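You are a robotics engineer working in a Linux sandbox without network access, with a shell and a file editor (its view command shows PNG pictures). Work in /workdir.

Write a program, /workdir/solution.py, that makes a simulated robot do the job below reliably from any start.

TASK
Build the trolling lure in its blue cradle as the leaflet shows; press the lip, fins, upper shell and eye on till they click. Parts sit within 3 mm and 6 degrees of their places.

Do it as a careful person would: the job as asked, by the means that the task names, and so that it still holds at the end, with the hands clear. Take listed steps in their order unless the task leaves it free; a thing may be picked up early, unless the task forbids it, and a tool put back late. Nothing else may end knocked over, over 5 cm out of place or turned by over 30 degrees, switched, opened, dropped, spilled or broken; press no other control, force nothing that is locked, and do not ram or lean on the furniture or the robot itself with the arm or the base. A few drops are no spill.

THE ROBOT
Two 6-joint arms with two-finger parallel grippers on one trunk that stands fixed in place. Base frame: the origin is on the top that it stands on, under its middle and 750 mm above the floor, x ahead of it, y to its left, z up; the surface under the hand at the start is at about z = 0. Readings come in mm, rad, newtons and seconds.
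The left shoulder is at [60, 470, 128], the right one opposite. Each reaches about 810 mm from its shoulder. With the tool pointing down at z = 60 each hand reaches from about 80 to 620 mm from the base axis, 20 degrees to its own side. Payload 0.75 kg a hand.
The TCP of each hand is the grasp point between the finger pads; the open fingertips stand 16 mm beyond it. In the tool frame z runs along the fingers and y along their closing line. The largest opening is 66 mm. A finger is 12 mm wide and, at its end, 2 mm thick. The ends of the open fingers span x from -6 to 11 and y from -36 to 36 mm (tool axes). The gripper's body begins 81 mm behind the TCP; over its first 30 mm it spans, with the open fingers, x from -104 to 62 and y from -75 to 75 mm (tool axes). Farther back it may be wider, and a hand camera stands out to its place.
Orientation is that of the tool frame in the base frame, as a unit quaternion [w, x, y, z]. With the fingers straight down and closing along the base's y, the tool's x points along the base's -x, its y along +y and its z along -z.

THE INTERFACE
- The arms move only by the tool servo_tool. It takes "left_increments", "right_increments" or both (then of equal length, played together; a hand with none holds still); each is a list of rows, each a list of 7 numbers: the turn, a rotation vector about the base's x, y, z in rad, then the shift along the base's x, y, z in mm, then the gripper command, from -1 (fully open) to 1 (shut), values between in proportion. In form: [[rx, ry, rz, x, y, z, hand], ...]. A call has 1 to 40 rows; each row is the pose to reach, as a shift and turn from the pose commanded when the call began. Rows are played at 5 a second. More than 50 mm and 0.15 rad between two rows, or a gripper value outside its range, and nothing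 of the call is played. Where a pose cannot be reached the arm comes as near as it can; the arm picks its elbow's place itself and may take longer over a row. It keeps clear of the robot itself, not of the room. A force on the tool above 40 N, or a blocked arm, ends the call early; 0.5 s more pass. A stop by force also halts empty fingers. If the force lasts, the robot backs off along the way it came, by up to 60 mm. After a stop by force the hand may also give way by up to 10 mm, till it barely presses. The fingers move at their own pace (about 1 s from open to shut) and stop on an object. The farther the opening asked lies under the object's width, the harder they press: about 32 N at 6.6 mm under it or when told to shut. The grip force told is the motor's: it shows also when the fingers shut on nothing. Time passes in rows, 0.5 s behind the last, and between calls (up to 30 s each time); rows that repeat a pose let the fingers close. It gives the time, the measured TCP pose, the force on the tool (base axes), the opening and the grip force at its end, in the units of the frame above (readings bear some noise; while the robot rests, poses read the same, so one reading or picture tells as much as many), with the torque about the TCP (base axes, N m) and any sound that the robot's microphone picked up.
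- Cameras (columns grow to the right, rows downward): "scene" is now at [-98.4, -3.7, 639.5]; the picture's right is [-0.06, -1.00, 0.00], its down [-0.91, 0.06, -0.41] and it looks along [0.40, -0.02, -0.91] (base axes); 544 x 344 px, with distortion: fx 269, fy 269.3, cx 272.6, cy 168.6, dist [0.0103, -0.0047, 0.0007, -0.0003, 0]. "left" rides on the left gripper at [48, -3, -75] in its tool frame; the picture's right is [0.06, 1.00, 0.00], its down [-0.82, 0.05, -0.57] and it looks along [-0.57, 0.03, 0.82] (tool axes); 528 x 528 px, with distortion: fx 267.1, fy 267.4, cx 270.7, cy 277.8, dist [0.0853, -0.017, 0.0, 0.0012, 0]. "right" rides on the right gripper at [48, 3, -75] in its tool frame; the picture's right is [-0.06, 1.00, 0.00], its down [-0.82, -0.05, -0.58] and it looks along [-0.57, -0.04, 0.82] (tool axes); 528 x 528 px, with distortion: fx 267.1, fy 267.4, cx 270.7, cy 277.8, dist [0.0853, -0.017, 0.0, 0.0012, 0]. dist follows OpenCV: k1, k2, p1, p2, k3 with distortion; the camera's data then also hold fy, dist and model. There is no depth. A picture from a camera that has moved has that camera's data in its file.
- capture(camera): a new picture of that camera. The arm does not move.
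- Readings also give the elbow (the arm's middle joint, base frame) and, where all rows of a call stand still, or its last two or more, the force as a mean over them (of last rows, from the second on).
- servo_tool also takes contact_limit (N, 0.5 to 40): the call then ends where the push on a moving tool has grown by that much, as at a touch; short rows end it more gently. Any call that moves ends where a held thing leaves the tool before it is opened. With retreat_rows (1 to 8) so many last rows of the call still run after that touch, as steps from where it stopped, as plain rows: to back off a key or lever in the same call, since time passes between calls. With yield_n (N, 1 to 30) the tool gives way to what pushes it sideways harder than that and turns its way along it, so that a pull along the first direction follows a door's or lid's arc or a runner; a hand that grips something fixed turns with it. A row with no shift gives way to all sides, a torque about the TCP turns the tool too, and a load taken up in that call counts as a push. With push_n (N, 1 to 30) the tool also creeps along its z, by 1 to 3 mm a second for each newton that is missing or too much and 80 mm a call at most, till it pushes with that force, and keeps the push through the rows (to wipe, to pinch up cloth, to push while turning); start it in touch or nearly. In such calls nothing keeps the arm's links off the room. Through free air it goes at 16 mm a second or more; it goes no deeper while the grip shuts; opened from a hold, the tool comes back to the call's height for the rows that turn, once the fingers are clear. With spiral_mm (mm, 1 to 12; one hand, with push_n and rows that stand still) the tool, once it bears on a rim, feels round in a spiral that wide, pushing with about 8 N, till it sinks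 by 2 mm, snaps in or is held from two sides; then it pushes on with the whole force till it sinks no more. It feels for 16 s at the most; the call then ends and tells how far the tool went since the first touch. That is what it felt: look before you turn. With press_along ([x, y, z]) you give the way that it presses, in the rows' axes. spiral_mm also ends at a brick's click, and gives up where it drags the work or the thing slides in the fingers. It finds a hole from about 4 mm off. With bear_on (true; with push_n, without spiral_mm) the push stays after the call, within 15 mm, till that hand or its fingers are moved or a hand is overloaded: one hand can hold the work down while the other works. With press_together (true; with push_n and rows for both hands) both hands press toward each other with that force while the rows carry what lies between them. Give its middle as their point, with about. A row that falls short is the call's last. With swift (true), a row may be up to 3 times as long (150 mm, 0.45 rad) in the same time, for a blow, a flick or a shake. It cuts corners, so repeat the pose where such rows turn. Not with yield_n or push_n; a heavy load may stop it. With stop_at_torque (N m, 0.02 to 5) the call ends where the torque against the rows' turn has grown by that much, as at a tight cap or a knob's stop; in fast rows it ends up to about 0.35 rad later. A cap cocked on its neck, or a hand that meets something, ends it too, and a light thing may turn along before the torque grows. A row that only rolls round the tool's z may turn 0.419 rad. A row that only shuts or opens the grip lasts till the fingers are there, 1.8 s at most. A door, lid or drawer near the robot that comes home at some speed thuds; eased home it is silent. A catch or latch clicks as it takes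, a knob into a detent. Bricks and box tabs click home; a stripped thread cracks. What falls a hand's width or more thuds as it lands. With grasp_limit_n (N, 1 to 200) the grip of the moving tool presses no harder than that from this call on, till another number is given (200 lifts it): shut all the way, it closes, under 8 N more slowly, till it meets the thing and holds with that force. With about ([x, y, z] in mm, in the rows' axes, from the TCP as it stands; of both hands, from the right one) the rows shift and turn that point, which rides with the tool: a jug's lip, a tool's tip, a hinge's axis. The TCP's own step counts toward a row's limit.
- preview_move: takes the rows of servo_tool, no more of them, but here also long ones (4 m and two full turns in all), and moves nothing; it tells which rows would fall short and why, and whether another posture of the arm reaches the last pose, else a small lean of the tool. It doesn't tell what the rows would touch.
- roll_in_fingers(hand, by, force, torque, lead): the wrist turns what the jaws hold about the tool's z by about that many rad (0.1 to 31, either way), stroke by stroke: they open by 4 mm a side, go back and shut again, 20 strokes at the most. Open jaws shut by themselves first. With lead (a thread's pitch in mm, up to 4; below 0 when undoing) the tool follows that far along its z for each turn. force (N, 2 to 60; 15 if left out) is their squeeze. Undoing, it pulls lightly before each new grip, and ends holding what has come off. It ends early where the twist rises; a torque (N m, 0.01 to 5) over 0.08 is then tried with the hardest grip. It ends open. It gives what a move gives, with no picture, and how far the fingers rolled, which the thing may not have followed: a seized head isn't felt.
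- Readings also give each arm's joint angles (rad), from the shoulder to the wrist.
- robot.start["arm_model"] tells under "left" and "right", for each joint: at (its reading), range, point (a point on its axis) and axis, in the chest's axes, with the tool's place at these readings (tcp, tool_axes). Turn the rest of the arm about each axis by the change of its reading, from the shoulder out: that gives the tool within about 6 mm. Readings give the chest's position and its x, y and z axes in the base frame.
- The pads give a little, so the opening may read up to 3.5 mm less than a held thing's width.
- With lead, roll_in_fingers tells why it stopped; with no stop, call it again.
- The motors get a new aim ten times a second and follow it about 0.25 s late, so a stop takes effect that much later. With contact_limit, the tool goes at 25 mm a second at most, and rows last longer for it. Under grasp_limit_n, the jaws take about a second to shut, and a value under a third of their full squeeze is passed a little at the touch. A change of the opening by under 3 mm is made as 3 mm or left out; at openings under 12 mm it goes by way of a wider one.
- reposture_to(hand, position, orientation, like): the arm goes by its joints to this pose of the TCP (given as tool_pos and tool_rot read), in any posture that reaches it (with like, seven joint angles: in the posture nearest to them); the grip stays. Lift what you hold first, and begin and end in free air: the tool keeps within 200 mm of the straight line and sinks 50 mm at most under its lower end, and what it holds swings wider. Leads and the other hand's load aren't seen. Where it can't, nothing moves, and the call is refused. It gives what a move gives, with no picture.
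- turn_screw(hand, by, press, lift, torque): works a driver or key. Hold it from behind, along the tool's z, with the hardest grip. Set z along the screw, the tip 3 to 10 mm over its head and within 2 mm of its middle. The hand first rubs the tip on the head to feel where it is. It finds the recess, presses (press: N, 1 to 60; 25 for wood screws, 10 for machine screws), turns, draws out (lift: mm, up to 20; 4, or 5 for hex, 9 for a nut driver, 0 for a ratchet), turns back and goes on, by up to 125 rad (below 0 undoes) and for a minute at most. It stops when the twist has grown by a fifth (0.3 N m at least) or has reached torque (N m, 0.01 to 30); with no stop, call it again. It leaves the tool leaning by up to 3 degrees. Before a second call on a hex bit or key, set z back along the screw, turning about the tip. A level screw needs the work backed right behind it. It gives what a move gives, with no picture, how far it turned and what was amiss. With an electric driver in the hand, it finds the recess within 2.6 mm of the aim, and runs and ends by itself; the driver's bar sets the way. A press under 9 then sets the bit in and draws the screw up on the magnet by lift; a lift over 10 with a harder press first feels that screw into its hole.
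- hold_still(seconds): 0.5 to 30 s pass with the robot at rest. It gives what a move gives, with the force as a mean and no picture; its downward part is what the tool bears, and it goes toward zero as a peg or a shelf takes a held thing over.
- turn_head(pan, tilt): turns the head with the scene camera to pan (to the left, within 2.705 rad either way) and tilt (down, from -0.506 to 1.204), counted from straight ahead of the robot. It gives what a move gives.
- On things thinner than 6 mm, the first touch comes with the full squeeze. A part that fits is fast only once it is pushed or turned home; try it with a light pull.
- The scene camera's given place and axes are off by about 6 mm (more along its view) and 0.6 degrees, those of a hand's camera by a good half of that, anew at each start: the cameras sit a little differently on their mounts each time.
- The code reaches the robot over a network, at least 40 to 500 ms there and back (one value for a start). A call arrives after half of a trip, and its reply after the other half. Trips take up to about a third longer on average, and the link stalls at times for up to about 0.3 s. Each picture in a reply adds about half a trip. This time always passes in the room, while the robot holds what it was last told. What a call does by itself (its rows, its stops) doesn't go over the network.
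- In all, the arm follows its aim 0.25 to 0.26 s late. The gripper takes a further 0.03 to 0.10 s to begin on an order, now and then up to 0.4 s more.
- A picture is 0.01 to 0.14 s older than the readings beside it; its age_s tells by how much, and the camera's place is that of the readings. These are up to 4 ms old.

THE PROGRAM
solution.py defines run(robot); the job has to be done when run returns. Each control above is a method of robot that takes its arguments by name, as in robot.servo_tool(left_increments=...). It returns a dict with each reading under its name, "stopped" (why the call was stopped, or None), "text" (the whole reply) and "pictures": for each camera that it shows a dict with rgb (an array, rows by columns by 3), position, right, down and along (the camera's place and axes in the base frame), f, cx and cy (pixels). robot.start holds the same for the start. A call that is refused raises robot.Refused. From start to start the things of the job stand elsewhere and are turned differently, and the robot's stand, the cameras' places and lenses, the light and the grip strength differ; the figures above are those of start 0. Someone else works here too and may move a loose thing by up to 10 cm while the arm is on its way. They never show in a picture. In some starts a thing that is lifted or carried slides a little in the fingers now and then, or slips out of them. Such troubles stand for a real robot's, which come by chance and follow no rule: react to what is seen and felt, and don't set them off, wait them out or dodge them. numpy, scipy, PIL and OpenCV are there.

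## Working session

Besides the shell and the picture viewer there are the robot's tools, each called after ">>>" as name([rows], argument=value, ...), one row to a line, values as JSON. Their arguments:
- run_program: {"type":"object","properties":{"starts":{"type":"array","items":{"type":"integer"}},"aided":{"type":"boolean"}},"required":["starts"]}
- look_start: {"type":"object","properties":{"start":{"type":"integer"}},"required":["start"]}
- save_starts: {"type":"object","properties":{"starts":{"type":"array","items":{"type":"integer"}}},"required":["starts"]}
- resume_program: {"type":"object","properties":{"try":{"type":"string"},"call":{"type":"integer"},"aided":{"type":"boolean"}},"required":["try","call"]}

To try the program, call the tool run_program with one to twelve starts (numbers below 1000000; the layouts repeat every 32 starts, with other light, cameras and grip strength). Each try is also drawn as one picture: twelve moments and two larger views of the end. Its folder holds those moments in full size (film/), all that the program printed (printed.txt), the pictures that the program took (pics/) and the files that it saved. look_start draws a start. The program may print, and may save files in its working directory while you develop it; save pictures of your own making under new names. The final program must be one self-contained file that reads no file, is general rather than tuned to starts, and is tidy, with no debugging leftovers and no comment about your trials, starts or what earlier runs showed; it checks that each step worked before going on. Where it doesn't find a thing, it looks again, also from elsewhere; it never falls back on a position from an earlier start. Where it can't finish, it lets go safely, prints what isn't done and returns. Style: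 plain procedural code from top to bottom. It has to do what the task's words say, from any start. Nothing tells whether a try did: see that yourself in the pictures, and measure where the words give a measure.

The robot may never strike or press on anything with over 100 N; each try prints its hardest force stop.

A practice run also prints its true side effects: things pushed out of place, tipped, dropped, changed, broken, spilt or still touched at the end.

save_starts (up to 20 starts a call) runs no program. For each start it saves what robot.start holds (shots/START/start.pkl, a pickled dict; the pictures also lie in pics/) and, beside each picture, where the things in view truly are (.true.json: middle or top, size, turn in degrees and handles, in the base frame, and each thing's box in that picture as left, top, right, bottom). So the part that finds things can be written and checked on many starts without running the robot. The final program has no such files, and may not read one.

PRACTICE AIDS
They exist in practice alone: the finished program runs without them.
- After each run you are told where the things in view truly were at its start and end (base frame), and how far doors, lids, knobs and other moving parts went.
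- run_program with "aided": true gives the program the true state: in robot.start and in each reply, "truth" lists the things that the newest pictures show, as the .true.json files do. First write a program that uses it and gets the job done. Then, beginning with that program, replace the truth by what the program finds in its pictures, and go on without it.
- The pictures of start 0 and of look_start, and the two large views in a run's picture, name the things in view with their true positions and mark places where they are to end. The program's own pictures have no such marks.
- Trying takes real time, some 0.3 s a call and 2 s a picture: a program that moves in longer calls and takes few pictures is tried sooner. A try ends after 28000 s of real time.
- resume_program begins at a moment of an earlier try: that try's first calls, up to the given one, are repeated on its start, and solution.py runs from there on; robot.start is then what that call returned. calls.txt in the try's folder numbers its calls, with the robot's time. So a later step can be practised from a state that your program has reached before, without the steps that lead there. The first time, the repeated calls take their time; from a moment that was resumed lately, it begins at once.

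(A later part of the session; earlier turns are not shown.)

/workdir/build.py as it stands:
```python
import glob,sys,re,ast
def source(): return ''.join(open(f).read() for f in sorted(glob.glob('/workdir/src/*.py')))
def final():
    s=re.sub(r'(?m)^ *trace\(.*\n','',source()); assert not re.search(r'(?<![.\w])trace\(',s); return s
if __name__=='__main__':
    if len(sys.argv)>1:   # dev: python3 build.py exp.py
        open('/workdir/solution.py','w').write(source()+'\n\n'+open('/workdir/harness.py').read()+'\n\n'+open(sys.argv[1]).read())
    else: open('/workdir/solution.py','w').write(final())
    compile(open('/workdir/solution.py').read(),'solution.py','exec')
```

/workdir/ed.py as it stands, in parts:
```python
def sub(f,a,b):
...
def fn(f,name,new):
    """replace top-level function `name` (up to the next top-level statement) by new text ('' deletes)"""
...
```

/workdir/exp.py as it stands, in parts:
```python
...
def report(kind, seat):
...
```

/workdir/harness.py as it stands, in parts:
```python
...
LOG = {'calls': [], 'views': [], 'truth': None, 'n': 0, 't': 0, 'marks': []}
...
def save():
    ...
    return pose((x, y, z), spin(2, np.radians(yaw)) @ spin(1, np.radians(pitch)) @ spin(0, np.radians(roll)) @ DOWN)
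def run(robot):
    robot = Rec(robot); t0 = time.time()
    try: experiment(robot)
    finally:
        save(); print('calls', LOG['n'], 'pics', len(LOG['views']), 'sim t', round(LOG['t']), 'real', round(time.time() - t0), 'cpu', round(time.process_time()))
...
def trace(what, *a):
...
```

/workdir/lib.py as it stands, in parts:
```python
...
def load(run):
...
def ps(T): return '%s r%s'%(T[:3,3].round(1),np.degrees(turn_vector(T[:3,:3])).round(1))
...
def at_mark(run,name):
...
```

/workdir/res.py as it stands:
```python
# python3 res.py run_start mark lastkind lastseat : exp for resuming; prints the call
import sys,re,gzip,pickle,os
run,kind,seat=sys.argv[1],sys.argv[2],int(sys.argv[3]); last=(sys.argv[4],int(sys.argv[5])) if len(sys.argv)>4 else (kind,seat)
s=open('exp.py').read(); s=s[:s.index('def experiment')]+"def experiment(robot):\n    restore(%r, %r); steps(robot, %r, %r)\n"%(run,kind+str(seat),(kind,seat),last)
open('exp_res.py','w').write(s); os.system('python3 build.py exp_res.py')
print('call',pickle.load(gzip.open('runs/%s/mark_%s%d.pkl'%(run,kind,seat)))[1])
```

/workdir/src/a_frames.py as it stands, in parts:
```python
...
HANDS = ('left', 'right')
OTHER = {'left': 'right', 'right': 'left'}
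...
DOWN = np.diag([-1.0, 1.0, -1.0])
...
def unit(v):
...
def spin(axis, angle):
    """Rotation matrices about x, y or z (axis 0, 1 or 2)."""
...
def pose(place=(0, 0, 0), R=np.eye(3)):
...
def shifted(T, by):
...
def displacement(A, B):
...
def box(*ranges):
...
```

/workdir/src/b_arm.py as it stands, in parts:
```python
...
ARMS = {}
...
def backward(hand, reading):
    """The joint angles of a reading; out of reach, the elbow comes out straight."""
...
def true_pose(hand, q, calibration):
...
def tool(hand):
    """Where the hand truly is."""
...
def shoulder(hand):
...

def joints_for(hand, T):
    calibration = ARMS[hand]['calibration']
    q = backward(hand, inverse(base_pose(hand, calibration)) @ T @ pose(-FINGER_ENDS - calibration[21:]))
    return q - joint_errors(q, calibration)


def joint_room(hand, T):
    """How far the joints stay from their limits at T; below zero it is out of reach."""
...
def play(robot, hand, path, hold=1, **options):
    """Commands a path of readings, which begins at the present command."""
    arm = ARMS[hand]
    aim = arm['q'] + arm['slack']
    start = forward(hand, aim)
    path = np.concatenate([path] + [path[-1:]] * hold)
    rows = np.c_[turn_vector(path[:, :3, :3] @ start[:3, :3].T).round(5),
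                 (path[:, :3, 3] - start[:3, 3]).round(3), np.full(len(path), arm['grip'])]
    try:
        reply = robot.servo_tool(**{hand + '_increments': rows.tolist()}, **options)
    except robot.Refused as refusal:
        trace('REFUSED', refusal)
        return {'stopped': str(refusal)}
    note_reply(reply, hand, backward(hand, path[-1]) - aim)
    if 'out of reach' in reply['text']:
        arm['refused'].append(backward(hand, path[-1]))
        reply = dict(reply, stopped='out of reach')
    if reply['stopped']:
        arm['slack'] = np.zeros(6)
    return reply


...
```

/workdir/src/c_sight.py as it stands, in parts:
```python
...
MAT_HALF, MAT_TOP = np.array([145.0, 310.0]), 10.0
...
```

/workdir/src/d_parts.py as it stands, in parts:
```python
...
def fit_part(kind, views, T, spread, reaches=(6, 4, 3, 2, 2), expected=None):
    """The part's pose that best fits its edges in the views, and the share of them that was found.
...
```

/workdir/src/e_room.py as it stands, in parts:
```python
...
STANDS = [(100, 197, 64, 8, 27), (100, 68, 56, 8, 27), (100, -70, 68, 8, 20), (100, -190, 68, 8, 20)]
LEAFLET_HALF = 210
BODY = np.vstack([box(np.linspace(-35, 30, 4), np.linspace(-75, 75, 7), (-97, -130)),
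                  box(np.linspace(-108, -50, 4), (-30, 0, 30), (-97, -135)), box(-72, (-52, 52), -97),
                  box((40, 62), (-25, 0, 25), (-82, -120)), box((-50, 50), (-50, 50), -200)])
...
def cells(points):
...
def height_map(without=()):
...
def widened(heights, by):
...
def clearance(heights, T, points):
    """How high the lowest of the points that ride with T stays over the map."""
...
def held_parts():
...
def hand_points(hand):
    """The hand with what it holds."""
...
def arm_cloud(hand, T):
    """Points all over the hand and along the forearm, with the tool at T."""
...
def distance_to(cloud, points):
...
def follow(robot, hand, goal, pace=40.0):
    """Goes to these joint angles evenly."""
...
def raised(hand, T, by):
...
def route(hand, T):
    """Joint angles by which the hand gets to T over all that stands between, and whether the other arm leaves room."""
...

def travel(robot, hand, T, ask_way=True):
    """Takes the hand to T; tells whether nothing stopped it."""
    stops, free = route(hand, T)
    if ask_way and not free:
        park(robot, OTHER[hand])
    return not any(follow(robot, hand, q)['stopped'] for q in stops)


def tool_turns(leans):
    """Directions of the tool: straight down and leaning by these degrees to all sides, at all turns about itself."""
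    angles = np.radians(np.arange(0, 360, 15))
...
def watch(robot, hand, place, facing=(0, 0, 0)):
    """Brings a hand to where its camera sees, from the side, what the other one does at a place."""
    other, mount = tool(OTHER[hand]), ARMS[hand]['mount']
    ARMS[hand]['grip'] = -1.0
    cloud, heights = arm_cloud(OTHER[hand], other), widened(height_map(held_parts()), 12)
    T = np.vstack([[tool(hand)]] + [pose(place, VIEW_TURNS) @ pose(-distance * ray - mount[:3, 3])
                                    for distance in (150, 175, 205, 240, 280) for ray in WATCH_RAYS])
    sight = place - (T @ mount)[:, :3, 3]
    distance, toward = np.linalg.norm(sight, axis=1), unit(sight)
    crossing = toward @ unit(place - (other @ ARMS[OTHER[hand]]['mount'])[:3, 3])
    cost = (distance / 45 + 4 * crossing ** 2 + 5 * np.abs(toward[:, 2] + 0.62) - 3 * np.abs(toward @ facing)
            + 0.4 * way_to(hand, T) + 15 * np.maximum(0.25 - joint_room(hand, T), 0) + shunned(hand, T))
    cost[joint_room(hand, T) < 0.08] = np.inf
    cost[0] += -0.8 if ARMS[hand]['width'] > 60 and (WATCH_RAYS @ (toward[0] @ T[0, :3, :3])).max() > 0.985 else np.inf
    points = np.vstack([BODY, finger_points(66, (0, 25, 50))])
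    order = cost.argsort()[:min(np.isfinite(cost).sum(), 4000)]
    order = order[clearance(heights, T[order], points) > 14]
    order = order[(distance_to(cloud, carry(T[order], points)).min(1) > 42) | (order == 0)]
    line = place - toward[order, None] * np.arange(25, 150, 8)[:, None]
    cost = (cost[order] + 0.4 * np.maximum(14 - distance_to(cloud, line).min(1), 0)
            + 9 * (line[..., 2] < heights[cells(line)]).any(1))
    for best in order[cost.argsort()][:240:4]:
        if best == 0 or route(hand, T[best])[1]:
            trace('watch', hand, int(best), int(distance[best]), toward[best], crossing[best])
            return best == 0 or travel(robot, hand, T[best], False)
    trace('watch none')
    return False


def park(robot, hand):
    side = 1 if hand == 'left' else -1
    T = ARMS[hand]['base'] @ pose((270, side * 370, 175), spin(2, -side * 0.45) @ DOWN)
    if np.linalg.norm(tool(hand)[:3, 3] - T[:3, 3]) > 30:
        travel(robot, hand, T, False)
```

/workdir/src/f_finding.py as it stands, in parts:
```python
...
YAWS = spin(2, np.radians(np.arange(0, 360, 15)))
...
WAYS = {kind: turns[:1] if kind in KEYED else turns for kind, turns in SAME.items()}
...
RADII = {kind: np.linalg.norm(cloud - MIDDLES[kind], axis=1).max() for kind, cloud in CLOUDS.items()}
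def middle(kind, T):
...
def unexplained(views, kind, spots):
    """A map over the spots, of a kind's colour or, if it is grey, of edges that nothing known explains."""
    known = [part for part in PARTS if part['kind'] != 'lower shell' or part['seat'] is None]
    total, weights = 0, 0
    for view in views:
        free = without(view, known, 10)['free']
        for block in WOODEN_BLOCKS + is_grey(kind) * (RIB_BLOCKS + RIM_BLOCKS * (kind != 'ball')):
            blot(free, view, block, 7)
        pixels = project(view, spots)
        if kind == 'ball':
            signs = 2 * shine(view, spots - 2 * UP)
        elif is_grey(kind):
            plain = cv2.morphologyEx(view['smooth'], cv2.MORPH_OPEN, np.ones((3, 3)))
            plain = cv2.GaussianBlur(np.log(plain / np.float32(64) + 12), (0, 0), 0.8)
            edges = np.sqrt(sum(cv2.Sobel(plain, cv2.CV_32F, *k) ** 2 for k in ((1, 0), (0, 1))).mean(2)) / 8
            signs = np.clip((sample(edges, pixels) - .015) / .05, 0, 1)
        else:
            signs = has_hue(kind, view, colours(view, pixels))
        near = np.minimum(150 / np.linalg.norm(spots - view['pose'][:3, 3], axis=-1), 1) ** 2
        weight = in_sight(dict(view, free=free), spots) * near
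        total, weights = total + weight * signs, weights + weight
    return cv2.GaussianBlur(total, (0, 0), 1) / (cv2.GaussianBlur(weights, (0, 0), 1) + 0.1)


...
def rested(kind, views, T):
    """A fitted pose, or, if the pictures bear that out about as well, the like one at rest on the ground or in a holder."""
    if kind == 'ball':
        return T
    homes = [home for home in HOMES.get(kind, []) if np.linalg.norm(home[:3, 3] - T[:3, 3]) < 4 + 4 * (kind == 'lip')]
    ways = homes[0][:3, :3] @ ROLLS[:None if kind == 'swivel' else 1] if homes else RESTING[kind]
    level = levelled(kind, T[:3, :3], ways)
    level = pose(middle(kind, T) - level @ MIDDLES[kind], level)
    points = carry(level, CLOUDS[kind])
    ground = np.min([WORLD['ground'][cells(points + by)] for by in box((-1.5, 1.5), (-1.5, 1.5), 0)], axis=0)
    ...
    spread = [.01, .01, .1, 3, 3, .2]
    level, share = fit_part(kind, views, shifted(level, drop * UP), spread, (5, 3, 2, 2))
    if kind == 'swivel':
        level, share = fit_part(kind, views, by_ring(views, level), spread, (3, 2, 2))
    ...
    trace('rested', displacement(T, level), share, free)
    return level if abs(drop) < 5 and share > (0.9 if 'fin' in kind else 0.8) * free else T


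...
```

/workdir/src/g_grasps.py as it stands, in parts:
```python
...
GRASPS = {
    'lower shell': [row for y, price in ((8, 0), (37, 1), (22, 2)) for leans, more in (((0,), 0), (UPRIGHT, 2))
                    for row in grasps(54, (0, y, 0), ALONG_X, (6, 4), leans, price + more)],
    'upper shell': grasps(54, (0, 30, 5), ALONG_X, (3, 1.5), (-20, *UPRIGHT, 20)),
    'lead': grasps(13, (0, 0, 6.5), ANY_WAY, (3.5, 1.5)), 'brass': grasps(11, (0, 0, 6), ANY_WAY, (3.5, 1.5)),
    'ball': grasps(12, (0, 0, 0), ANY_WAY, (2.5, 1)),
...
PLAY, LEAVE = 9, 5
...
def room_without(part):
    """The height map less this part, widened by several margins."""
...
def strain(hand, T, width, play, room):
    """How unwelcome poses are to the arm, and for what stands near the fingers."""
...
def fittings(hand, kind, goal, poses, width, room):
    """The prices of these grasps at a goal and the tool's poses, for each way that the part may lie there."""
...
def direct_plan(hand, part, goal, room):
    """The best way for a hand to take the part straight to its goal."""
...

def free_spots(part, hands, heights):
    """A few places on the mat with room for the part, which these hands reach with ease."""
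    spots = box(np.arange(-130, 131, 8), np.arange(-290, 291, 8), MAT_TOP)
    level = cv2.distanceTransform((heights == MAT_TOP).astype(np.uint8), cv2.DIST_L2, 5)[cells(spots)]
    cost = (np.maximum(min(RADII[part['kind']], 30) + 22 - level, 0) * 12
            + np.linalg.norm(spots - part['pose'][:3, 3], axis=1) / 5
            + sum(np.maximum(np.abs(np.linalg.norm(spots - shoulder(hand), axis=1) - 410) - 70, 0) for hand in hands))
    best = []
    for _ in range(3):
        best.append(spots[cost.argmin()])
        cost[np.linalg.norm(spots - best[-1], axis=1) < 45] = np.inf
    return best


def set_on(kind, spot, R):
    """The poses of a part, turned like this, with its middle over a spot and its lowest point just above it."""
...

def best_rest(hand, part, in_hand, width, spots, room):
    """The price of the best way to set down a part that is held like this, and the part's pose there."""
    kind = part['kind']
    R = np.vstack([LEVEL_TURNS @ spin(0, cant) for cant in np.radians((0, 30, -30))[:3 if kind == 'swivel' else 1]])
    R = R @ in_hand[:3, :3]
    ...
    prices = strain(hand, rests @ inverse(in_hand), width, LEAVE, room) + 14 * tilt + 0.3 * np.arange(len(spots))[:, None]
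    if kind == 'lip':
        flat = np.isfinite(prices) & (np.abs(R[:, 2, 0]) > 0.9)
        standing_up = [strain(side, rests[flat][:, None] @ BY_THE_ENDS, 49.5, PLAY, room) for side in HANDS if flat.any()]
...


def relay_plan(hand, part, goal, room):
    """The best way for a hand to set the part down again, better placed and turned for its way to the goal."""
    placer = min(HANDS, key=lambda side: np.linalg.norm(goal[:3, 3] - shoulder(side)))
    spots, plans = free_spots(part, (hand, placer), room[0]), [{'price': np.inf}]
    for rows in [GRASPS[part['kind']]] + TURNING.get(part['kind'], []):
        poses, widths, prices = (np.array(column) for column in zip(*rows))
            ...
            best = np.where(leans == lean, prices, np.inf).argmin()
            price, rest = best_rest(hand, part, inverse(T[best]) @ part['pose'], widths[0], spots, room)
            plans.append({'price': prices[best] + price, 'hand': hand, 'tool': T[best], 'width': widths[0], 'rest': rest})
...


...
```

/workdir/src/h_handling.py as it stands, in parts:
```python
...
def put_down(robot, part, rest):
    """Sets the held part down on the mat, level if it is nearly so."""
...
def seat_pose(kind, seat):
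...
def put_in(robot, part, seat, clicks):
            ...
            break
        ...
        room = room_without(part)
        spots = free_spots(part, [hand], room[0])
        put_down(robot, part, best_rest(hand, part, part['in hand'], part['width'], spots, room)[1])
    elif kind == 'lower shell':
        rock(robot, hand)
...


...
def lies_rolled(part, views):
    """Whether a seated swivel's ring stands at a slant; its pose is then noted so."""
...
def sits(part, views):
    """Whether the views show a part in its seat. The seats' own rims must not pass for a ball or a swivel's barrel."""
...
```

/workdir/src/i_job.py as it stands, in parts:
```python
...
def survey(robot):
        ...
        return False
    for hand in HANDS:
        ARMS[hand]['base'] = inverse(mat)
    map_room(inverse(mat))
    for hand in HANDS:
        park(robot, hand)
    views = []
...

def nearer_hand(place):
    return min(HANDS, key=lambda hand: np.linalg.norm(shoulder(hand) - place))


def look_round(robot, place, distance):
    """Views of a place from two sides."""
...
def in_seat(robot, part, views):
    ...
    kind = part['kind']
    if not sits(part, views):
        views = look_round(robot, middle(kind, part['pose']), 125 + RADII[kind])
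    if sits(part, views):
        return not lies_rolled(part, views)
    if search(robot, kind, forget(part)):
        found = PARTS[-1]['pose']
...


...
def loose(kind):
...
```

View /workdir/v/b.png

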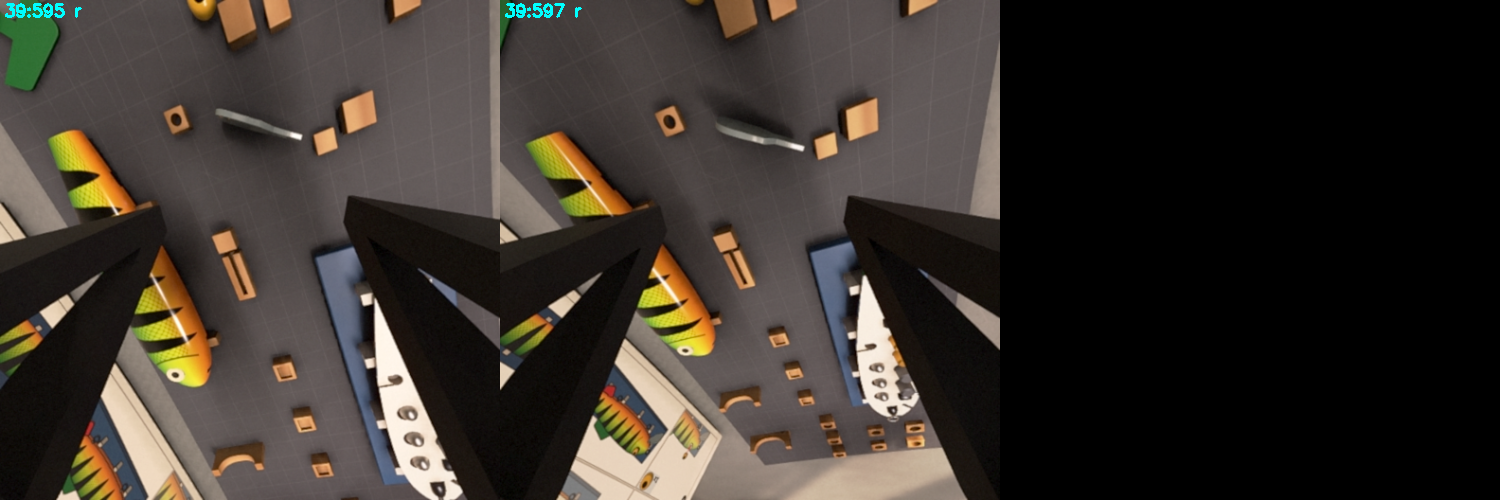

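```bash
cd /workdir; cat > e76.py <<'E'
exec(open('ed.py').read())
fn('e','travel','''
def travel(robot, hand, T, ask_way=True):
    """Takes the hand to T, and the other one out of its way if asked; tells whether nothing stopped it."""
    stops, free = route(hand, T)
    crossing = SIDES[hand] * (T[1, 3] - tool(OTHER[hand])[1, 3]) < 0
    if ask_way and (crossing or not free) and not park(robot, OTHER[hand]):
        park_both(robot)
        stops = route(hand, T)[0]
    return not any(follow(robot, hand, q)['stopped'] for q in stops)
''')
fn('e','park','''
def park(robot, hand):
    T = ARMS[hand]['base'] @ pose((270, SIDES[hand] * 370, 175), spin(2, -SIDES[hand] * 0.45) @ DOWN)
    return np.linalg.norm(tool(hand)[:3, 3] - T[:3, 3]) < 30 or travel(robot, hand, T, False)


def park_both(robot):
    """One arm may have to go first, to free the other."""
    for hand in HANDS + HANDS:
        park(robot, hand)
''')
sub('a',"""UP = np""","""SIDES = {'left': 1, 'right': -1}
UP = np""")
sub('i',"""    for hand in HANDS:
        park(robot, hand)
    views = []
    for hand, side in zip(HANDS, (1, -1)):
""","""    park_both(robot)
    views = []
    for hand, side in SIDES.items():
""")
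sub('i',"""        for hand in HANDS:
            park(robot, hand)
    lacking""","""        park_both(robot)
    lacking""")
sub('b',"""        arm['refused'].append(backward(hand, path[-1]))
""","""        arm['refused'] += [backward(hand, path[-1])] * ('other arm' not in reply['text'])
""")
fn('g','free_spots','''
def free_spots(part, hands, heights):
    """A few places on the mat which these hands reach with ease, the first with ample room for the part."""
    spots = box(np.arange(-130, 131, 8), np.arange(-290, 291, 8), MAT_TOP)
    level = cv2.distanceTransform((heights == MAT_TOP).astype(np.uint8), cv2.DIST_L2, 5)[cells(spots)]
    cost = (np.linalg.norm(spots - part['pose'][:3, 3], axis=1) / 5
            + sum(np.maximum(np.abs(np.linalg.norm(spots - shoulder(hand), axis=1) - 410) - 70, 0) for hand in hands))
    best = []
    for margin in (22, 22, 22, 5, 5):
        best.append(spots[(cost + 12 * np.maximum(min(RADII[part['kind']], 30) + margin - level, 0)).argmin()])
        cost[np.linalg.norm(spots - best[-1], axis=1) < 45] = np.inf
    return best
''')
sub('g',"""def best_rest(hand, part, in_hand, width, spots, room):
    \"\"\"The price of the best way to set down a part that is held like this, and the part's pose there.\"\"\"
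    kind = part['kind']
""","""def landings(hand, part, goal, room):
    \"\"\"Spots for this hand to set the part down, and for each spot and heading the price of its way on to the goal.\"\"\"
    kind = part['kind']
    spots = free_spots(part, (hand, nearer_hand(goal[:3, 3])), room[0])
    rests = np.array([set_on(kind, spot, YAWS[:1 if len(WAYS[kind]) > 2 else None]) for spot in spots])
    poses, widths, prices = (np.array(column) for column in zip(*GRASPS[kind]))
    onward = np.full(rests.shape[:2], 20.0)
    for side in HANDS:
        cost = prices + fittings(side, kind, goal, poses, widths[0], room)[0].min(0)
        best = cost.argsort()[:10]
        T = rests[:, :, None, None] @ WAYS[kind][:24, None] @ poses[best]
        onward = np.minimum(onward, (strain(side, T, widths[0], PLAY, room) + cost[best]).min((2, 3)))
    return spots, onward


def best_rest(hand, part, in_hand, width, landing, room):
    \"\"\"The price of the best way to set down a part that is held like this, and the part's pose there.\"\"\"
    kind, (spots, onward) = part['kind'], landing
""")
sub('g',"""    if kind == 'lip':
        flat =""","""    heading = np.einsum('yij,rwij->ryw', YAWS[:onward.shape[1]], R[:, None] @ WAYS[kind][:, :3, :3]).max(2).argmax(1)
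    prices += np.where(tilt < 0.4, onward[:, heading] - onward.min(), 5)
    if kind == 'lip':
        flat =""")
sub('g',"""    placer = min(HANDS, key=lambda side: np.linalg.norm(goal[:3, 3] - shoulder(side)))
    spots, plans = free_spots(part, (hand, placer), room[0]), [{'price': np.inf}]
""","""    landing, plans = landings(hand, part, goal, room), [{'price': np.inf}]
""")
sub('g',"part['pose'], widths[0], spots, room)","part['pose'], widths[0], landing, room)")
sub('h',"""        spots = free_spots(part, [hand], room[0])
        put_down(robot, part, best_rest(hand, part, part['in hand'], part['width'], spots, room)[1])
""","""        landing = landings(hand, part, seat_pose(kind, seat), room)
        put_down(robot, part, best_rest(hand, part, part['in hand'], part['width'], landing, room)[1])
""")
fn('i','nearer_hand','')
sub('b',"""def joints_for(""","""def nearer_hand(place):
    return min(HANDS, key=lambda hand: np.linalg.norm(shoulder(hand) - place))


def joints_for(""")
sub('f',"""    level, share = fit_part(kind, views, shifted(level, drop * UP), spread, (5, 3, 2, 2))
""","""    sight = np.sum([unit(view['pose'][:3, 3] - level[:3, 3]) for view in views] + [UP], axis=0)
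    level, share = fit_part(kind, views, shifted(level, drop * sight / sight[2]), spread, (5, 3, 2, 2))
""")
sub('f',"""    return level if abs(drop) < 5 and share > (0.9 if 'fin' in kind else 0.8) * free else T
""","""    return level if -14 < drop < 5 and share > (0.9 if 'fin' in kind or drop < -5 else 0.8) * free else T
""")
E
python3 e76.py; cat > t67.py <<'E'
exec(open('lib.py').read())
import gzip
for run,mark,kind,seat in (('034_start39','lip0','lip',0),('034_start39','brass1','brass',1),('034_start32','belly fin0','belly fin',0),('034_start41','brass1','brass',1),('030_start79','eye0','eye',0),('030_start45','lip0','lip',0)):
    at_mark(run,mark); p=loose(kind)[0]; goal=seat_pose(kind,seat); room=room_without(p)
    for h in HANDS:
        t=time.time(); spots,on=landings(h,p,goal,room); t1=time.time()-t; plan=relay_plan(h,p,goal,room)
        print(run[-2:],kind,h[0],'%.1f %.1fs'%(t1,time.time()-t-t1),[tuple(s[:2].astype(int).tolist()) for s in spots],on.min(1).round(1),'direct %.1f'%direct_plan(h,p,goal,room)['price'],'relay %.1f'%plan['price'],plan.get('rest') is not None and ps(plan['rest']))
E
python3 t67.py
```

```text
39 lip l 0.2 0.2s [(70, 142), (70, 254), (-42, 166), (-90, 158), (110, 278)] [1. 1. 1. 1. 1.] direct 5.1 relay 5.2 [ 82.3 163.2  22.8] r[  2.8  10.3 149.7]
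39 lip r 0.1 0.2s [(-106, -162), (-18, -162), (78, 14), (-18, -210), (6, -74)] [2.  2.8 1.1 9.7 1.4] direct inf relay 3.2 [ -99.7 -185.7   22.8] r[ 7.9  1.  15. ]
39 brass l 0.3 0.6s [(78, 238), (78, 158), (54, 278), (126, 246), (46, 206)] [0.1 0.1 0.1 0.1 0.1] direct inf relay 8.6 [ 78.  238.   21.4] r[-61.7 148.9  10.9]
39 brass r 0.3 0.3s [(-106, -154), (-34, -154), (-114, -202), (-130, -26), (-130, -106)] [0.4 0.4 0.4 0.1 0.4] direct inf relay inf False
32 belly fin l 0.2 0.2s [(70, 6), (70, 118), (-98, 166), (-2, 6), (-2, 70)] [0.6 1.1 1.3 0.6 0.6] direct inf relay inf False
32 belly fin r 0.1 0.4s [(70, 6), (-18, -154), (6, -66), (-2, 6), (54, -42)] [0.6 0.6 0.6 0.6 0.6] direct inf relay 51.8 [ -24.1 -148.5   16.5] r[-14.4 109.3  10.1]
41 brass l 0.3 0.5s [(110, 246), (54, 158), (102, 158), (6, 142), (46, 110)] [0. 0. 0. 0. 0.] direct 13.0 relay 13.7 [110.  246.   21.1] r[-3.9  9.5 44.9]
41 brass r 0.3 0.3s [(62, 14), (-2, -74), (110, 30), (-130, -42), (-10, -18)] [0.  0.1 0.  0.2 0. ] direct inf relay inf False
79 eye l 0.3 0.3s [(62, 14), (86, 102), (110, 30), (-10, -18), (-2, 30)] [0.  0.  0.  0.1 0. ] direct inf relay inf False
79 eye r 0.3 0.9s [(6, -74), (70, -106), (-10, -146), (-130, -50), (-18, -34)] [0.1 0.6 0.8 1.9 1. ] direct inf relay 8.4 [  6.4 -74.6  16.2] r[-20.9  12.1 118.6]
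45 lip l 0.2 0.2s [(78, 126), (70, 254), (-42, 166), (110, 158), (-90, 158)] [1.1 1.1 1.1 1.1 1.1] direct inf relay inf False
45 lip r 0.2 0.3s [(78, 14), (78, 126), (6, -66), (-2, 6), (-42, -154)] [1.2 1.1 1.6 1.1 2. ] direct inf relay 8.7 [ 53.5 126.   22.8] r[  6.2  -6.2 -89.8]
```

```bash
cd /workdir; sed -n '/===== back fin/,/===== tail/p' runs/034_start35/trace.txt | grep -v -E " (press|lure|watch) " | cut -c1-130 | sed -n 8,26p; echo; sed -n '/===== ball 2/,/===== swivel/p' runs/034_start78/trace.txt | grep -v -E " (press|lure|watch|held|miss) " | cut -c1-130 | head -24; echo; sed -n '/===== brass 1/,/===== ball/p' runs/034_start41/trace.txt | grep -v -E " (press|lure|watch|held|miss) " | cut -c1-130 | head -24; grep -B6 -A3 "pop" runs/034_start70/trace.txt | cut -c1-130
```

```text
624 lifted 7.50
631 held [-0.4 -0.2 0.3] r[2.4 0.4 0.6] 0.57
631 miss [ 0.3 -1.3 -1.4] r[-0.8 -0.3 -0.3]
641 held [-0.1 -0.1 0.2] r[-0.4 0.2 0.1] 0.57
641 miss [ 0.1 -1. 0.4] r[-0.8 -0. -0. ]
651 held [-0. 0. -0.5] r[-0.1 -0.5 0. ] 0.56
651 miss [ 0.2 0.6 -0.4] r[-0.5 -0.3 0.1]
657 held [ 0.1 -0. 0.1] r[-0. -0.1 0. ] 0.57
657 miss [ 0.1 -0.3 -0.2] r[-0.8 -0.3 0. ]
660 low [-0.13 -0.19 1.86] [-0.2 5.3 8. ]
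670 seat [-0.2 -0.1 -0.1] r[0.5 0.6 0.5] 0.18 2
674 seat [-0.2 -0.2 0.2] r[ 0.1 -0.2 0.3] 0.14 2
678 rested [-0.3 0.4 5.3] r[-2.6 0.8 0.2] 0.39 0.64
678 strayed back fin@[-44.8 -22.8 45. ] s0.64 [-0.4 -0.2 0.8] r[ 2.6 -0.9 12.5]
678 plan right back fin@[-44.8 -22.8 45. ] s0.64 False 0.69
684 confirm back fin@[-44.8 -22.8 45. ] s0.64 back fin@[-44.6 -22.7 45.4] s0.60
684 rested [0.6 0.4 4.4] r[-1.9 -0.9 0.2] 0.29 0.60
689 at right [-0. -0.3 -0. ] r[ 0.5 0.3 -0.2] lean 2 0.61
690 shut 7.50

334 ===== ball 2
334 MARK ball2 526
334 plan left ball@[-108. 71. 27.7] s0.39 False 5.34
342 confirm ball@[-108. 71. 27.7] s0.39 ball@[-112.9 66. 27.7] s0.42
354 at left [ 0.2 -0.2 0.4] r[-0.1 -0.4 0.2] lean 11 1.37
355 shut 0.00
355 lifted 0.00
363 search ball 2 False {'ball': 1}
363 search ball 2 True {'ball': 1}
374 search ball 6 False {'ball': 1}
374 search ball 6 True {'ball': 1}
378 search ball 2 False {'ball': 1}
378 search ball 2 True {'ball': 1}
386 search ball 6 False {'ball': 1}
386 search ball 6 True {'ball': 1}
433 search ball 26 False {}
433 plan left ball@[ 73.1 186.5 16. ] s0.76 False 7.73
439 confirm ball@[ 73.1 186.5 16. ] s0.76 ball@[ 73.6 186.4 16. ] s0.70
453 at left [ 0.3 0.4 -0.1] r[ 0.1 -0.5 0.5] lean 30 6.01
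454 shut 10.10
455 lifted 10.10
475 low [-0.13 0.98 4.15] [-0.01 -0.9 2.2 ]
480 seat [-1. 1. 0.] r[-0. 0. 0.] 0.87 2
480 seat [-1. 1. 0.] r[-0. 0. 0.] 0.87 2

241 ===== brass 1
241 MARK brass1 411
241 plan left brass@[ 2.2 320. 5.5] s0.39 False 13.00
247 confirm brass@[ 2.2 320. 5.5] s0.39 brass@[ 2.2 320.2 5.6] s0.71
247 rested [ 0.2 -1.6 7.2] r[-2.7 -0.3 0.1] 0.09 0.71
252 at left [ -4.1 8.3 -33.4] r[2.6 5.9 4.2] lean 47 13.97
252 lifted 20.50
259 rested [ 0.1 -0.6 1.4] r[ 0.1 -0.9 -2.1] 0.49 0.58
259 plan left brass@[ 2.1 319.5 5.5] s0.70 True 21.52
266 confirm brass@[ 2.1 319.5 5.5] s0.70 brass@[ 1.9 319.7 5.5] s0.50
266 rested [-0.4 0.4 8.9] r[-0.6 -2.7 -1.1] 0.19 0.49
276 at left [-0.8 1.9 -5.2] r[-0.2 0.1 -0.5] lean 19 23.46
276 lifted 20.50
285 rested [ 0.2 -0.8 1.5] r[ 5.5 -1.8 -0.7] 0.51 0.59
285 plan left brass@[ 2.3 319.5 5.5] s0.65 True 21.52
292 confirm brass@[ 2.3 319.5 5.5] s0.65 brass@[ 2.4 319.7 5.2] s0.52
292 rested [-0.9 0.3 9.2] r[ 0.4 -0.8 -0.3] 0.20 0.51
301 at left [-0.1 -0.4 -0.2] r[ 1.1 0.1 -0.3] lean 0 24.55
302 shut 9.50
303 lifted 9.50
309 down [-0.8 2.4 -1.4] r[ 0.5 -0.4 -0.1] [-1.8 -0.38 8.1 ]
320 rested [-0.1 -0.1 -0.2] r[-7.9 -0.2 0.6] 0.54 0.54
320 plan left brass@[115.1 253.5 15.5] s0.52 False 4.87
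328 confirm brass@[115.1 253.5 15.5] s0.52 brass@[114.9 253.1 15.2] s0.58
769 press 12 [-71.83 31.88 47.56] [ 1. 2. 14.]
769 press 15 [-71.83 31.88 47.56] [ 1. 2. 14.]
770 press 18 [-71.95 32.23 47.43] [ 0. 1. 17.]
771 press 21 [-72.03 32.15 47.23] [ 0. 0. 15.]
772 reply snap
772 press 24 [-72. 31.98 46.82] [-0. 4. 23.]
774 reply pop
778 watch left 0 285 [-0.3 -0.84 -0.45] 0.34
779 lure [-71.9 1.8 45.6] r[-0.1 -0.3 0.2] 0.53
779 seat [0. 0. 0.1] r[ 0. -0.8 0. ] 0.69 3
```

```bash
cd /workdir; python3 - <<'E'
exec(open('ed.py').read())
sub('harness.py',"def run(robot):\n","_run = run\ndef run(robot):\n")
sub('i',"""    if not sits(part, views):
        views = look_round(robot, middle(kind, part['pose']), 125 + RADII[kind])
    if sits(part, views):
        return not lies_rolled(part, views)
""","""    for closer in (False, True):
        views = look_round(robot, middle(kind, part['pose']), 125 + RADII[kind]) if closer else views
        if sits(part, views):
            return not lies_rolled(part, views)
""")
s=open('exp.py').read(); s=s[:s.index('def experiment')]+'''_assemble = assemble
def assemble(robot, kind, seat):
    LOG['tag'] = (kind, seat); trace('=====', kind, seat); mark('%s%d' % (kind, seat))
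    ok = _assemble(robot, kind, seat); report(kind, seat); save()
    if not ok: print(kind, 'FAILED', end='; ')
    return ok
def experiment(robot):
    LOG['tag'] = 'survey'
    _run(robot)
'''
open('exp2.py','w').write(s)
E
python3 res.py 034_start39 lip 0
```

```text
call 573
```

>>> resume_program(try="034_start39", call=573, aided=true)

```text
start 39: the program ran to its end; ended at 1072 s after 33 calls; force stops 11, the hardest at 51 N; side effects: none; picture: runs/035_start39/film.png
truly, at the start (base frame, mm): lower lure shell middle [468.0, 179.0, 24.0], turned -90.0 degrees; lead ballast weight middle [233.0, 255.0, 21.0], turned 38.0 degrees; lead ballast weight middle [421.0, 321.0, 21.0], turned 51.0 degrees; brass ballast weight middle [225.0, 100.0, 20.0], turned -31.0 degrees; brass ballast weight middle [532.0, 287.0, 5.0], turned -91.0 degrees; rattle ball middle [470.0, 321.0, 16.0], turned -44.0 degrees; rattle ball middle [391.0, 240.0, 16.0], turned -169.0 degrees; rattle ball middle [389.0, 185.0, 16.0], turned 31.0 degrees; hook swivel middle [390.0, 138.0, 23.0], turned -90.0 degrees; hook swivel middle [390.0, 76.0, 23.0], turned -90.0 degrees; hook swivel middle [390.0, 14.0, 23.0], turned -90.0 degrees; diving lip middle [348.0, -160.0, 26.0], turned 107.0 degrees; tail fin middle [208.0, -22.0, 9.0], turned -9.0 degrees; back fin middle [467.0, -248.0, 14.0], turned 40.0 degrees; belly fin middle [253.0, -210.0, 23.0], turned 104.0 degrees; upper lure shell middle [468.0, -90.0, 30.0], turned -90.0 degrees
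truly, at the end (base frame, mm): lower lure shell middle [296.0, 52.0, 34.0], turned -90.0 degrees; lead ballast weight middle [286.0, 68.0, 44.0], turned 29.0 degrees; lead ballast weight middle [286.0, 93.0, 44.0], turned 3.0 degrees; brass ballast weight middle [289.0, 22.0, 44.0], turned -167.0 degrees; rattle ball middle [306.0, 86.0, 44.0], turned 151.0 degrees; rattle ball middle [306.0, 59.0, 44.0], turned 85.0 degrees; rattle ball middle [306.0, 112.0, 44.0], turned 13.0 degrees; hook swivel middle [298.0, 154.0, 44.0], turned 90.0 degrees; hook swivel middle [274.0, 116.0, 44.0], turned -180.0 degrees; hook swivel middle [280.0, 0.0, 44.0], turned 180.0 degrees; diving lip middle [348.0, -160.0, 26.0], turned 107.0 degrees; tail fin middle [208.0, -22.0, 9.0], turned -9.0 degrees; back fin middle [467.0, -248.0, 14.0], turned 40.0 degrees; upper lure shell middle [468.0, -90.0, 30.0], turned -90.0 degrees; lure cradle middle [296.0, 53.0, 26.0], turned -90.0 degrees; lure work board middle [368.0, 50.0, 15.0], turned -90.0 degrees
EXC ValueError('operands could not be broadcast together with sh; lip FAILED; calls 606 pics 0 sim t 1071 real 101 cpu 6
```

```bash
cd /workdir; python3 sm.py 035 . | cut -c1-400;  grep -E " (plan|confirm|at|lifted|search|rested) " runs/035*/trace.txt | cut -c1-130 | head -30
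```

```text
39 573 lip 0: L5.0 <stoppedinrow13> <stoppedinrow3(> <stoppedinrow3(> <stoppedinrow3(> <stoppedinrow3(> <stoppedinrow3(> <stoppedinrow4(> <stoppedinrow3(> <stoppedinrow3(> <stoppedinrow4(> <stoppedinrow3(> <stoppedinrow3(>
573 plan left lip@[ -19.1 -210.3 25.7] s0.76 False 5.09
582 reply stopped in row 3 (left hand): the force on the tool passed its limit at 50
584 reply stopped in row 3 (left hand): the force on the tool passed its limit at 49
588 reply stopped in row 3 (left hand): the force on the tool passed its limit at 47
590 reply stopped in row 3 (left hand): the force on the tool passed its limit at 46
593 reply stopped in row 3 (left hand): the force on the tool passed its limit at 43
594 reply stopped in row 4 (left hand): the force on the tool passed its limit at 48
596 reply stopped in row 3 (left hand): the force on the tool passed its limit at 49
599 reply stopped in row 3 (left hand): the force on the tool passed its limit at 51
600 reply stopped in row 4 (left hand): the force on the tool passed its limit at 46
602 reply stopped in row 3 (left hand): the force on the tool passed its limit at 48
605 reply stopped in row 3 (left hand): the force on the tool passed its limit at 45
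```

```bash
cd /workdir; cat runs/035*/errors.txt | tail -12; cat > t66.py <<'E'
exec(open('lib.py').read())
L=load('035_start39')
for n,name,k,r in L['calls'][:14]:
    if 't' in r:
        inc=[(a,b) for a,b in k.items() if a.endswith('increments')]
        print(n,inc and (inc[0][0][0],inc[0][1][1],np.round(inc[0][1][2],1)),np.round(r['left_tool_pos']),np.round(r['left_ft_force']),np.round(r['right_tool_pos']),np.round(r['right_ft_force']),(r['stopped'] or '')[:70])
E
python3 t66.py; sed -n '565,575p' runs/034_start39/calls.txt | cut -c1-120
```

```text
    if len(PARTS) == before and not any(sweep(robot, kind, places, views) for places in rounds) and least < 1:
                                        ~~~~~^^^^^^^^^^^^^^^^^^^^^^^^^^^^
  File "solution.py", line 2070, in sweep
    find_parts(views, places[:, :2].mean(0), np.ptp(places[:, :2], axis=0) / 2 + 90, [kind], thorough)
    ~~~~~~~~~~^^^^^^^^^^^^^^^^^^^^^^^^^^^^^^^^^^^^^^^^^^^^^^^^^^^^^^^^^^^^^^^^^^^^^^^^^^^^^^^^^^^^^^^^
  File "solution.py", line 1410, in find_parts
    for part in candidates(views, kind, around, radius, way)], least)
                ~~~~~~~~~~^^^^^^^^^^^^^^^^^^^^^^^^^^^^^^^^^^
  File "solution.py", line 1368, in candidates
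    level = cv2.GaussianBlur((unexplained(views, kind, spots) * open_table).astype(np.float32), (0, 0), blur)
                              ~~~~~~~~~~~~~~~~~~~~~~~~~~~~~~~~^~~~~~~~~~~~
ValueError: operands could not be broadcast together with shapes (4,1) (90,91) 
574 ('r', 24, array([   0.8,    0.3,   -1.3,   95.8, -431.2,  116.9,   -1. ])) [299.  -5.  85.] [ 6. -8. -1.] [241.   1.  95.] [-7. 19. -2.] 
575 ('l', 18, array([  0.1,   0. ,  -0.4, -27.4, 358.1, 100.6,   0.6])) [300.  -5.  86.] [ 8. -8. -2.] [242.   0.  96.] [-8. 17. -2.] 
576 ('r', 21, array([   0.7,    0.1,   -1.2,   32.7, -389.9,   97.1,   -1. ])) [300.  -6.  86.] [ 8. -8. -2.] [242.   0.  96.] [-7. 16. -1.] 
577 ('l', 18, array([  0.1,   0. ,  -0.4, -30.2, 359.1, 105.7,   0.6])) [300.  -6.  87.] [ 8. -8. -1.] [242.   0.  97.] [-7. 17. -0.] 
578 ('r', 21, array([   0.7,    0.1,   -1.2,   31.6, -389.3,   95.3,   -1. ])) [300.  -6.  87.] [ 8. -8. -2.] [242.   0.  97.] [-8. 15. -1.] 
579 ('l', 4, array([-0. , -0. , -0. , -0.1, -2.2, 26.5,  0.6])) [301.  -7. 100.] [ 7. -6. -9.] [244.   0. 108.] [-8. 12.  6.] 
580 ('l', 38, array([ -0.9,   0.3,   2.4,  30.2, -83.4, -26.7,   0.6])) [299. -36. 107.] [ 0. -2. -3.] [255.  -4. 109.] [1. 3. 3.] stopped in row 13 (left hand): the arm was blocked (hand on the other 
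581 ('r', 20, array([   0.7,    0.1,   -1.2,   20.5, -385.3,   91.4,   -1. ])) [298. -36. 107.] [  3. -11.  -6.] [253.  -5. 109.] [-2. 21.  6.] 
582 ('l', 19, array([  0.1,   0.2,   0.3, -28.4, 389.6,  84.7,   0.6])) [290. -27. 104.] [-3.  5. -5.] [248.   2. 108.] [1. 5. 4.] stopped in row 3 (left hand): the force on the tool passed its limit a
583 ('r', 20, array([   0.7,    0.1,   -1.2,   25. , -390.8,   84.5,   -1. ])) [292. -30. 103.] [  2. -12.  -5.] [246.  -2. 107.] [-3. 21.  5.] 
584 ('l', 18, array([  0.1,   0.1,   0.3, -21.4, 381.9,  87.6,   0.6])) [288. -18.  99.] [-3.  2. -4.] [239.   4. 105.] [-0.  1.  2.] stopped in row 3 (left hand): the force on the tool passed its limit a
585 ('r', 21, array([   0.7,    0.1,   -1.3,   33.1, -390.7,   87.5,   -1. ])) [288. -21.  98.] [ 2. -8. -6.] [239.   2. 103.] [-4. 22.  4.] 
586 ('l', 32, array([   1.1,   -0.7,   -2.8,  -18.9, -141.9,  -26.3,    0.6])) [290. -22.  98.] [ 2. -6. -5.] [240.   1. 103.] [-5. 17.  3.] 
587 ('r', 21, array([   0.7,    0.1,   -1.3,   35.1, -390.6,   89.2,   -1. ])) [290. -23.  98.] [ 2. -6. -4.] [240.   0. 103.] [-4. 15.  2.] 
565 1014.2 s servo_tool
566 1015.8 s servo_tool
567 1017.1 s servo_tool
568 1019.2 s servo_tool
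569 1020.8 s servo_tool
570 1022.6 s servo_tool
571 1025.0 s servo_tool
572 1025.2 s capture
573 1025.7 s capture
574 1027.8 s servo_tool
575 1036.2 s servo_tool
```

View /workdir/runs/035_start39/film.png

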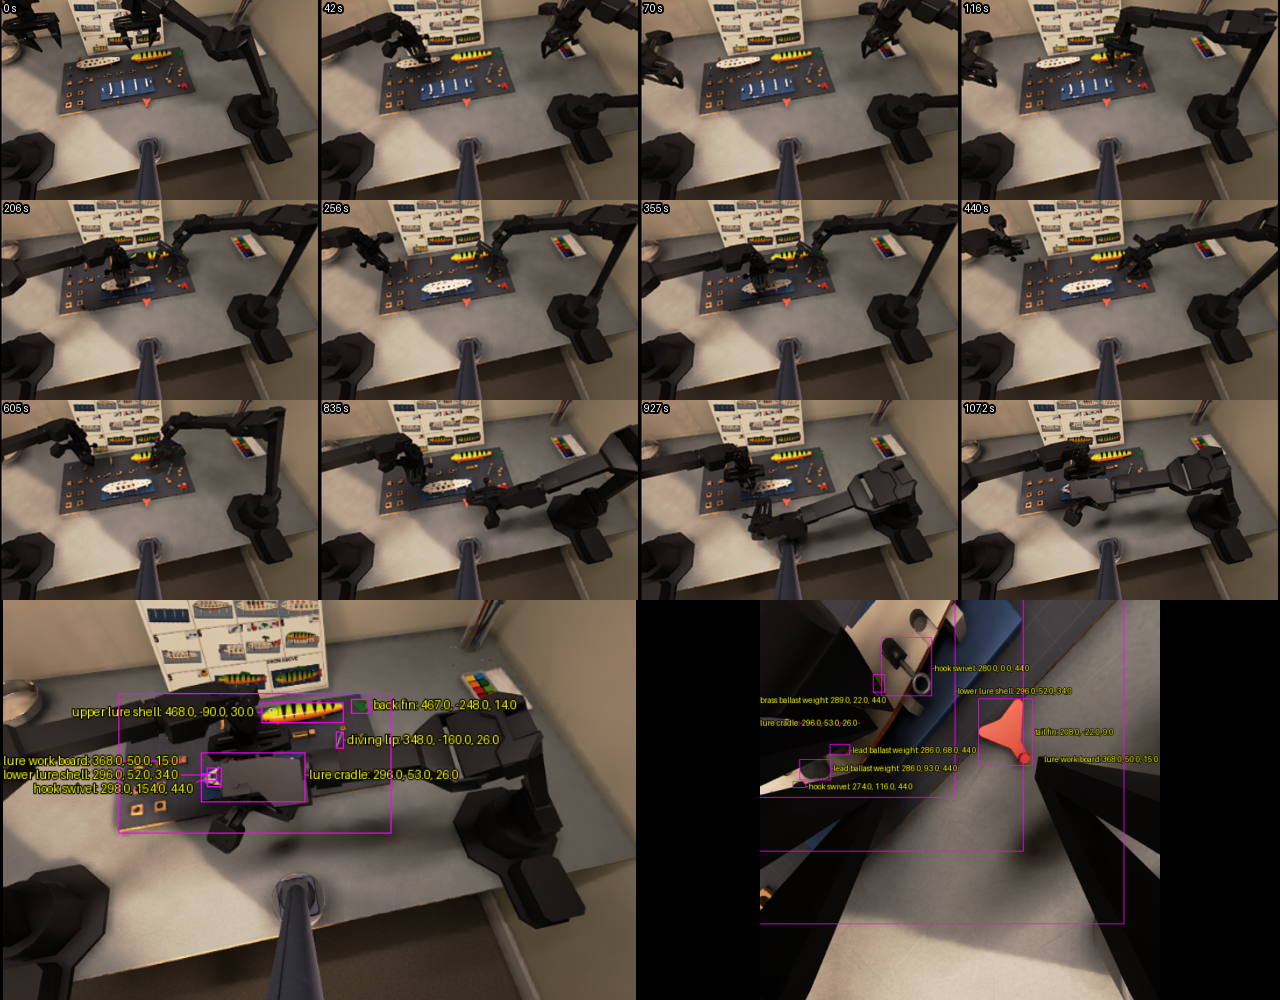

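```bash
cd /workdir; cat > e77.py <<'E'
exec(open('ed.py').read())
fn('e','route','''
def route(hand, T, start=None):
    """Joint angles by which the hand gets to T over all that stands between, and the room that the other arm leaves."""
    heights, points = widened(height_map(held_parts()), 12), hand_points(hand)
    start = tool(hand) if start is None else start
    for level in np.arange(0, 240, 15):
        ups = [max(level - end[2, 3], 0) for end in (start, T)]
        ends = [raised(hand, end, up) for end, up in zip((start, T), ups)]
        way = true_pose(hand, np.linspace(*ends, 60), ARMS[hand]['calibration'])
        off_ends = np.minimum(*[np.linalg.norm(displacement(way, way[k]) * ([100] * 3 + [1] * 3), axis=1) for k in (0, -1)])
        if (clearance(heights, way, points) > np.minimum(8 + off_ends / 3, 22)).all():
            break
    other = arm_cloud(OTHER[hand], tool(OTHER[hand]))
    room = distance_to(other, np.vstack([arm_cloud(hand, on) for on in [*way[2::4], T]])).min()
    return ends[:1] * int(ups[0] > 0) + ends[1:] + [raised(hand, T, 0)] * int(ups[1] > 0), room
''')
fn('e','travel','''
def travel(robot, hand, T, ask_way=True):
    """Takes the hand to T, and the other one out of its way if asked; tells whether nothing stopped it."""
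    stops, room = route(hand, T)
    crossing = SIDES[hand] * (T[1, 3] - tool(OTHER[hand])[1, 3]) < 0
    if ask_way and (crossing or room < ELBOW_ROOM) and not park(robot, OTHER[hand]):
        if not park_both(robot):
            return False
        stops = route(hand, T)[0]
    return not any(follow(robot, hand, q)['stopped'] for q in stops)
''')
fn('e','park','''
ESCAPES = np.array(sorted(box((0, -60, 60), (0, -60, 60), (0, 50, 130)), key=np.linalg.norm))


def park(robot, hand, least=ELBOW_ROOM):
    """Takes a hand to its own side, with a step round the other one if need be; tells whether it is there."""
    T = ARMS[hand]['base'] @ pose((270, SIDES[hand] * 370, 175), spin(2, -SIDES[hand] * 0.45) @ DOWN)
    if np.linalg.norm(tool(hand)[:3, 3] - T[:3, 3]) < 30:
        return True
    if route(hand, T)[1] > least:
        return travel(robot, hand, T, False)
    heights = widened(height_map(held_parts()), 12)
    for aside in shifted(tool(hand), ESCAPES[1:]):
        if (joint_room(hand, aside) > 0 and clearance(heights, aside, hand_points(hand)) > 15
                and route(hand, aside)[1] > least and route(hand, T, aside)[1] > least):
            trace('escape', hand, aside[:3, 3] - tool(hand)[:3, 3])
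            return travel(robot, hand, aside, False) and travel(robot, hand, T, False)
    return False
''')
fn('e','park_both','''
def park_both(robot):
    """One arm may have to go first to free the other, or pass closer to it than is welcome."""
    trace('park both')
    return any(all([park(robot, hand, least) for hand in HANDS]) for least in (ELBOW_ROOM, ELBOW_ROOM, 18, 10, 10, 4, -1))
''')
sub('e',"or route(hand, T[best])[1]:","or route(hand, T[best])[1] > ELBOW_ROOM:")
sub('e',"""LEAFLET_HALF = 210
""","""LEAFLET_HALF = 210
ELBOW_ROOM = 28      # what one arm keeps from the other
""")
sub('f',"    total, weights = 0, 0\n","    total = weights = np.zeros(spots.shape[:2])\n")
E
python3 e77.py; cat > t68.py <<'E'
exec(open('lib.py').read())
import gzip
def travel(robot,hand,T,ask_way=True): print('  travel',hand,T[:3,3].round(),round(route(hand,T)[1])); ARMS[hand]['q']=joints_for(hand,T); return True
def trace(*a): print(' ',*a)
at_mark('034_start39','lip0')
print(distance_to(arm_cloud('left',tool('left')),arm_cloud('right',tool('right'))).min())
t=time.time(); print(park(None,'right'),time.time()-t); print(park_both(None))
# how often is the way home not free at the marks
def trace(*a): pass
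n=bad=stuck=0; ds=[]
for f in sorted(glob.glob('runs/034_*/mark_*.pkl')):
    at_mark(f.split('/')[1],f.split('mark_')[1][:-4]); r=[]
    for h in HANDS:
        T = ARMS[h]['base'] @ pose((270, SIDES[h] * 370, 175), spin(2, -SIDES[h] * 0.45) @ DOWN); r.append(route(h,T)[1])
    d=distance_to(arm_cloud('left',tool('left')),arm_cloud('right',tool('right'))).min(); n+=1
    if min(r)<28: print(f[9:],np.round(r),round(d))
print(n)
E
python3 t68.py
```

```text
47.027075078875434
False 0.46435093879699707
  park both
  travel left [-99. 305. 175.] 45Traceback (most recent call last):
  File "/workdir/t68.py", line 7, in <module>
    t=time.time(); print(park(None,'right'),time.time()-t); print(park_both(None))
                                                                  ~~~~~~~~~^^^^^^
  File "/workdir/src/e_room.py", line 249, in park_both
    return any(all([park(robot, hand, least) for hand in HANDS]) for least in (ELBOW_ROOM, ELBOW_ROOM, 18, 10, 10, 4, -1))
  File "/workdir/src/e_room.py", line 249, in <genexpr>
    return any(all([park(robot, hand, least) for hand in HANDS]) for least in (ELBOW_ROOM, ELBOW_ROOM, 18, 10, 10, 4, -1))
                    ~~~~^^^^^^^^^^^^^^^^^^^^
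  File "/workdir/src/e_room.py", line 236, in park
    return travel(robot, hand, T, False)
  File "/workdir/t68.py", line 3, in travel
    def travel(robot,hand,T,ask_way=True): print('  travel',hand,T[:3,3].round(),round(route(hand,T)[1])); ARMS[hand]['q']=joints_for(hand,T); return True
                                                                                 ~~~~~^^^^^^^^^^^^^^^^^^
OverflowError: cannot convert float infinity to integer
```

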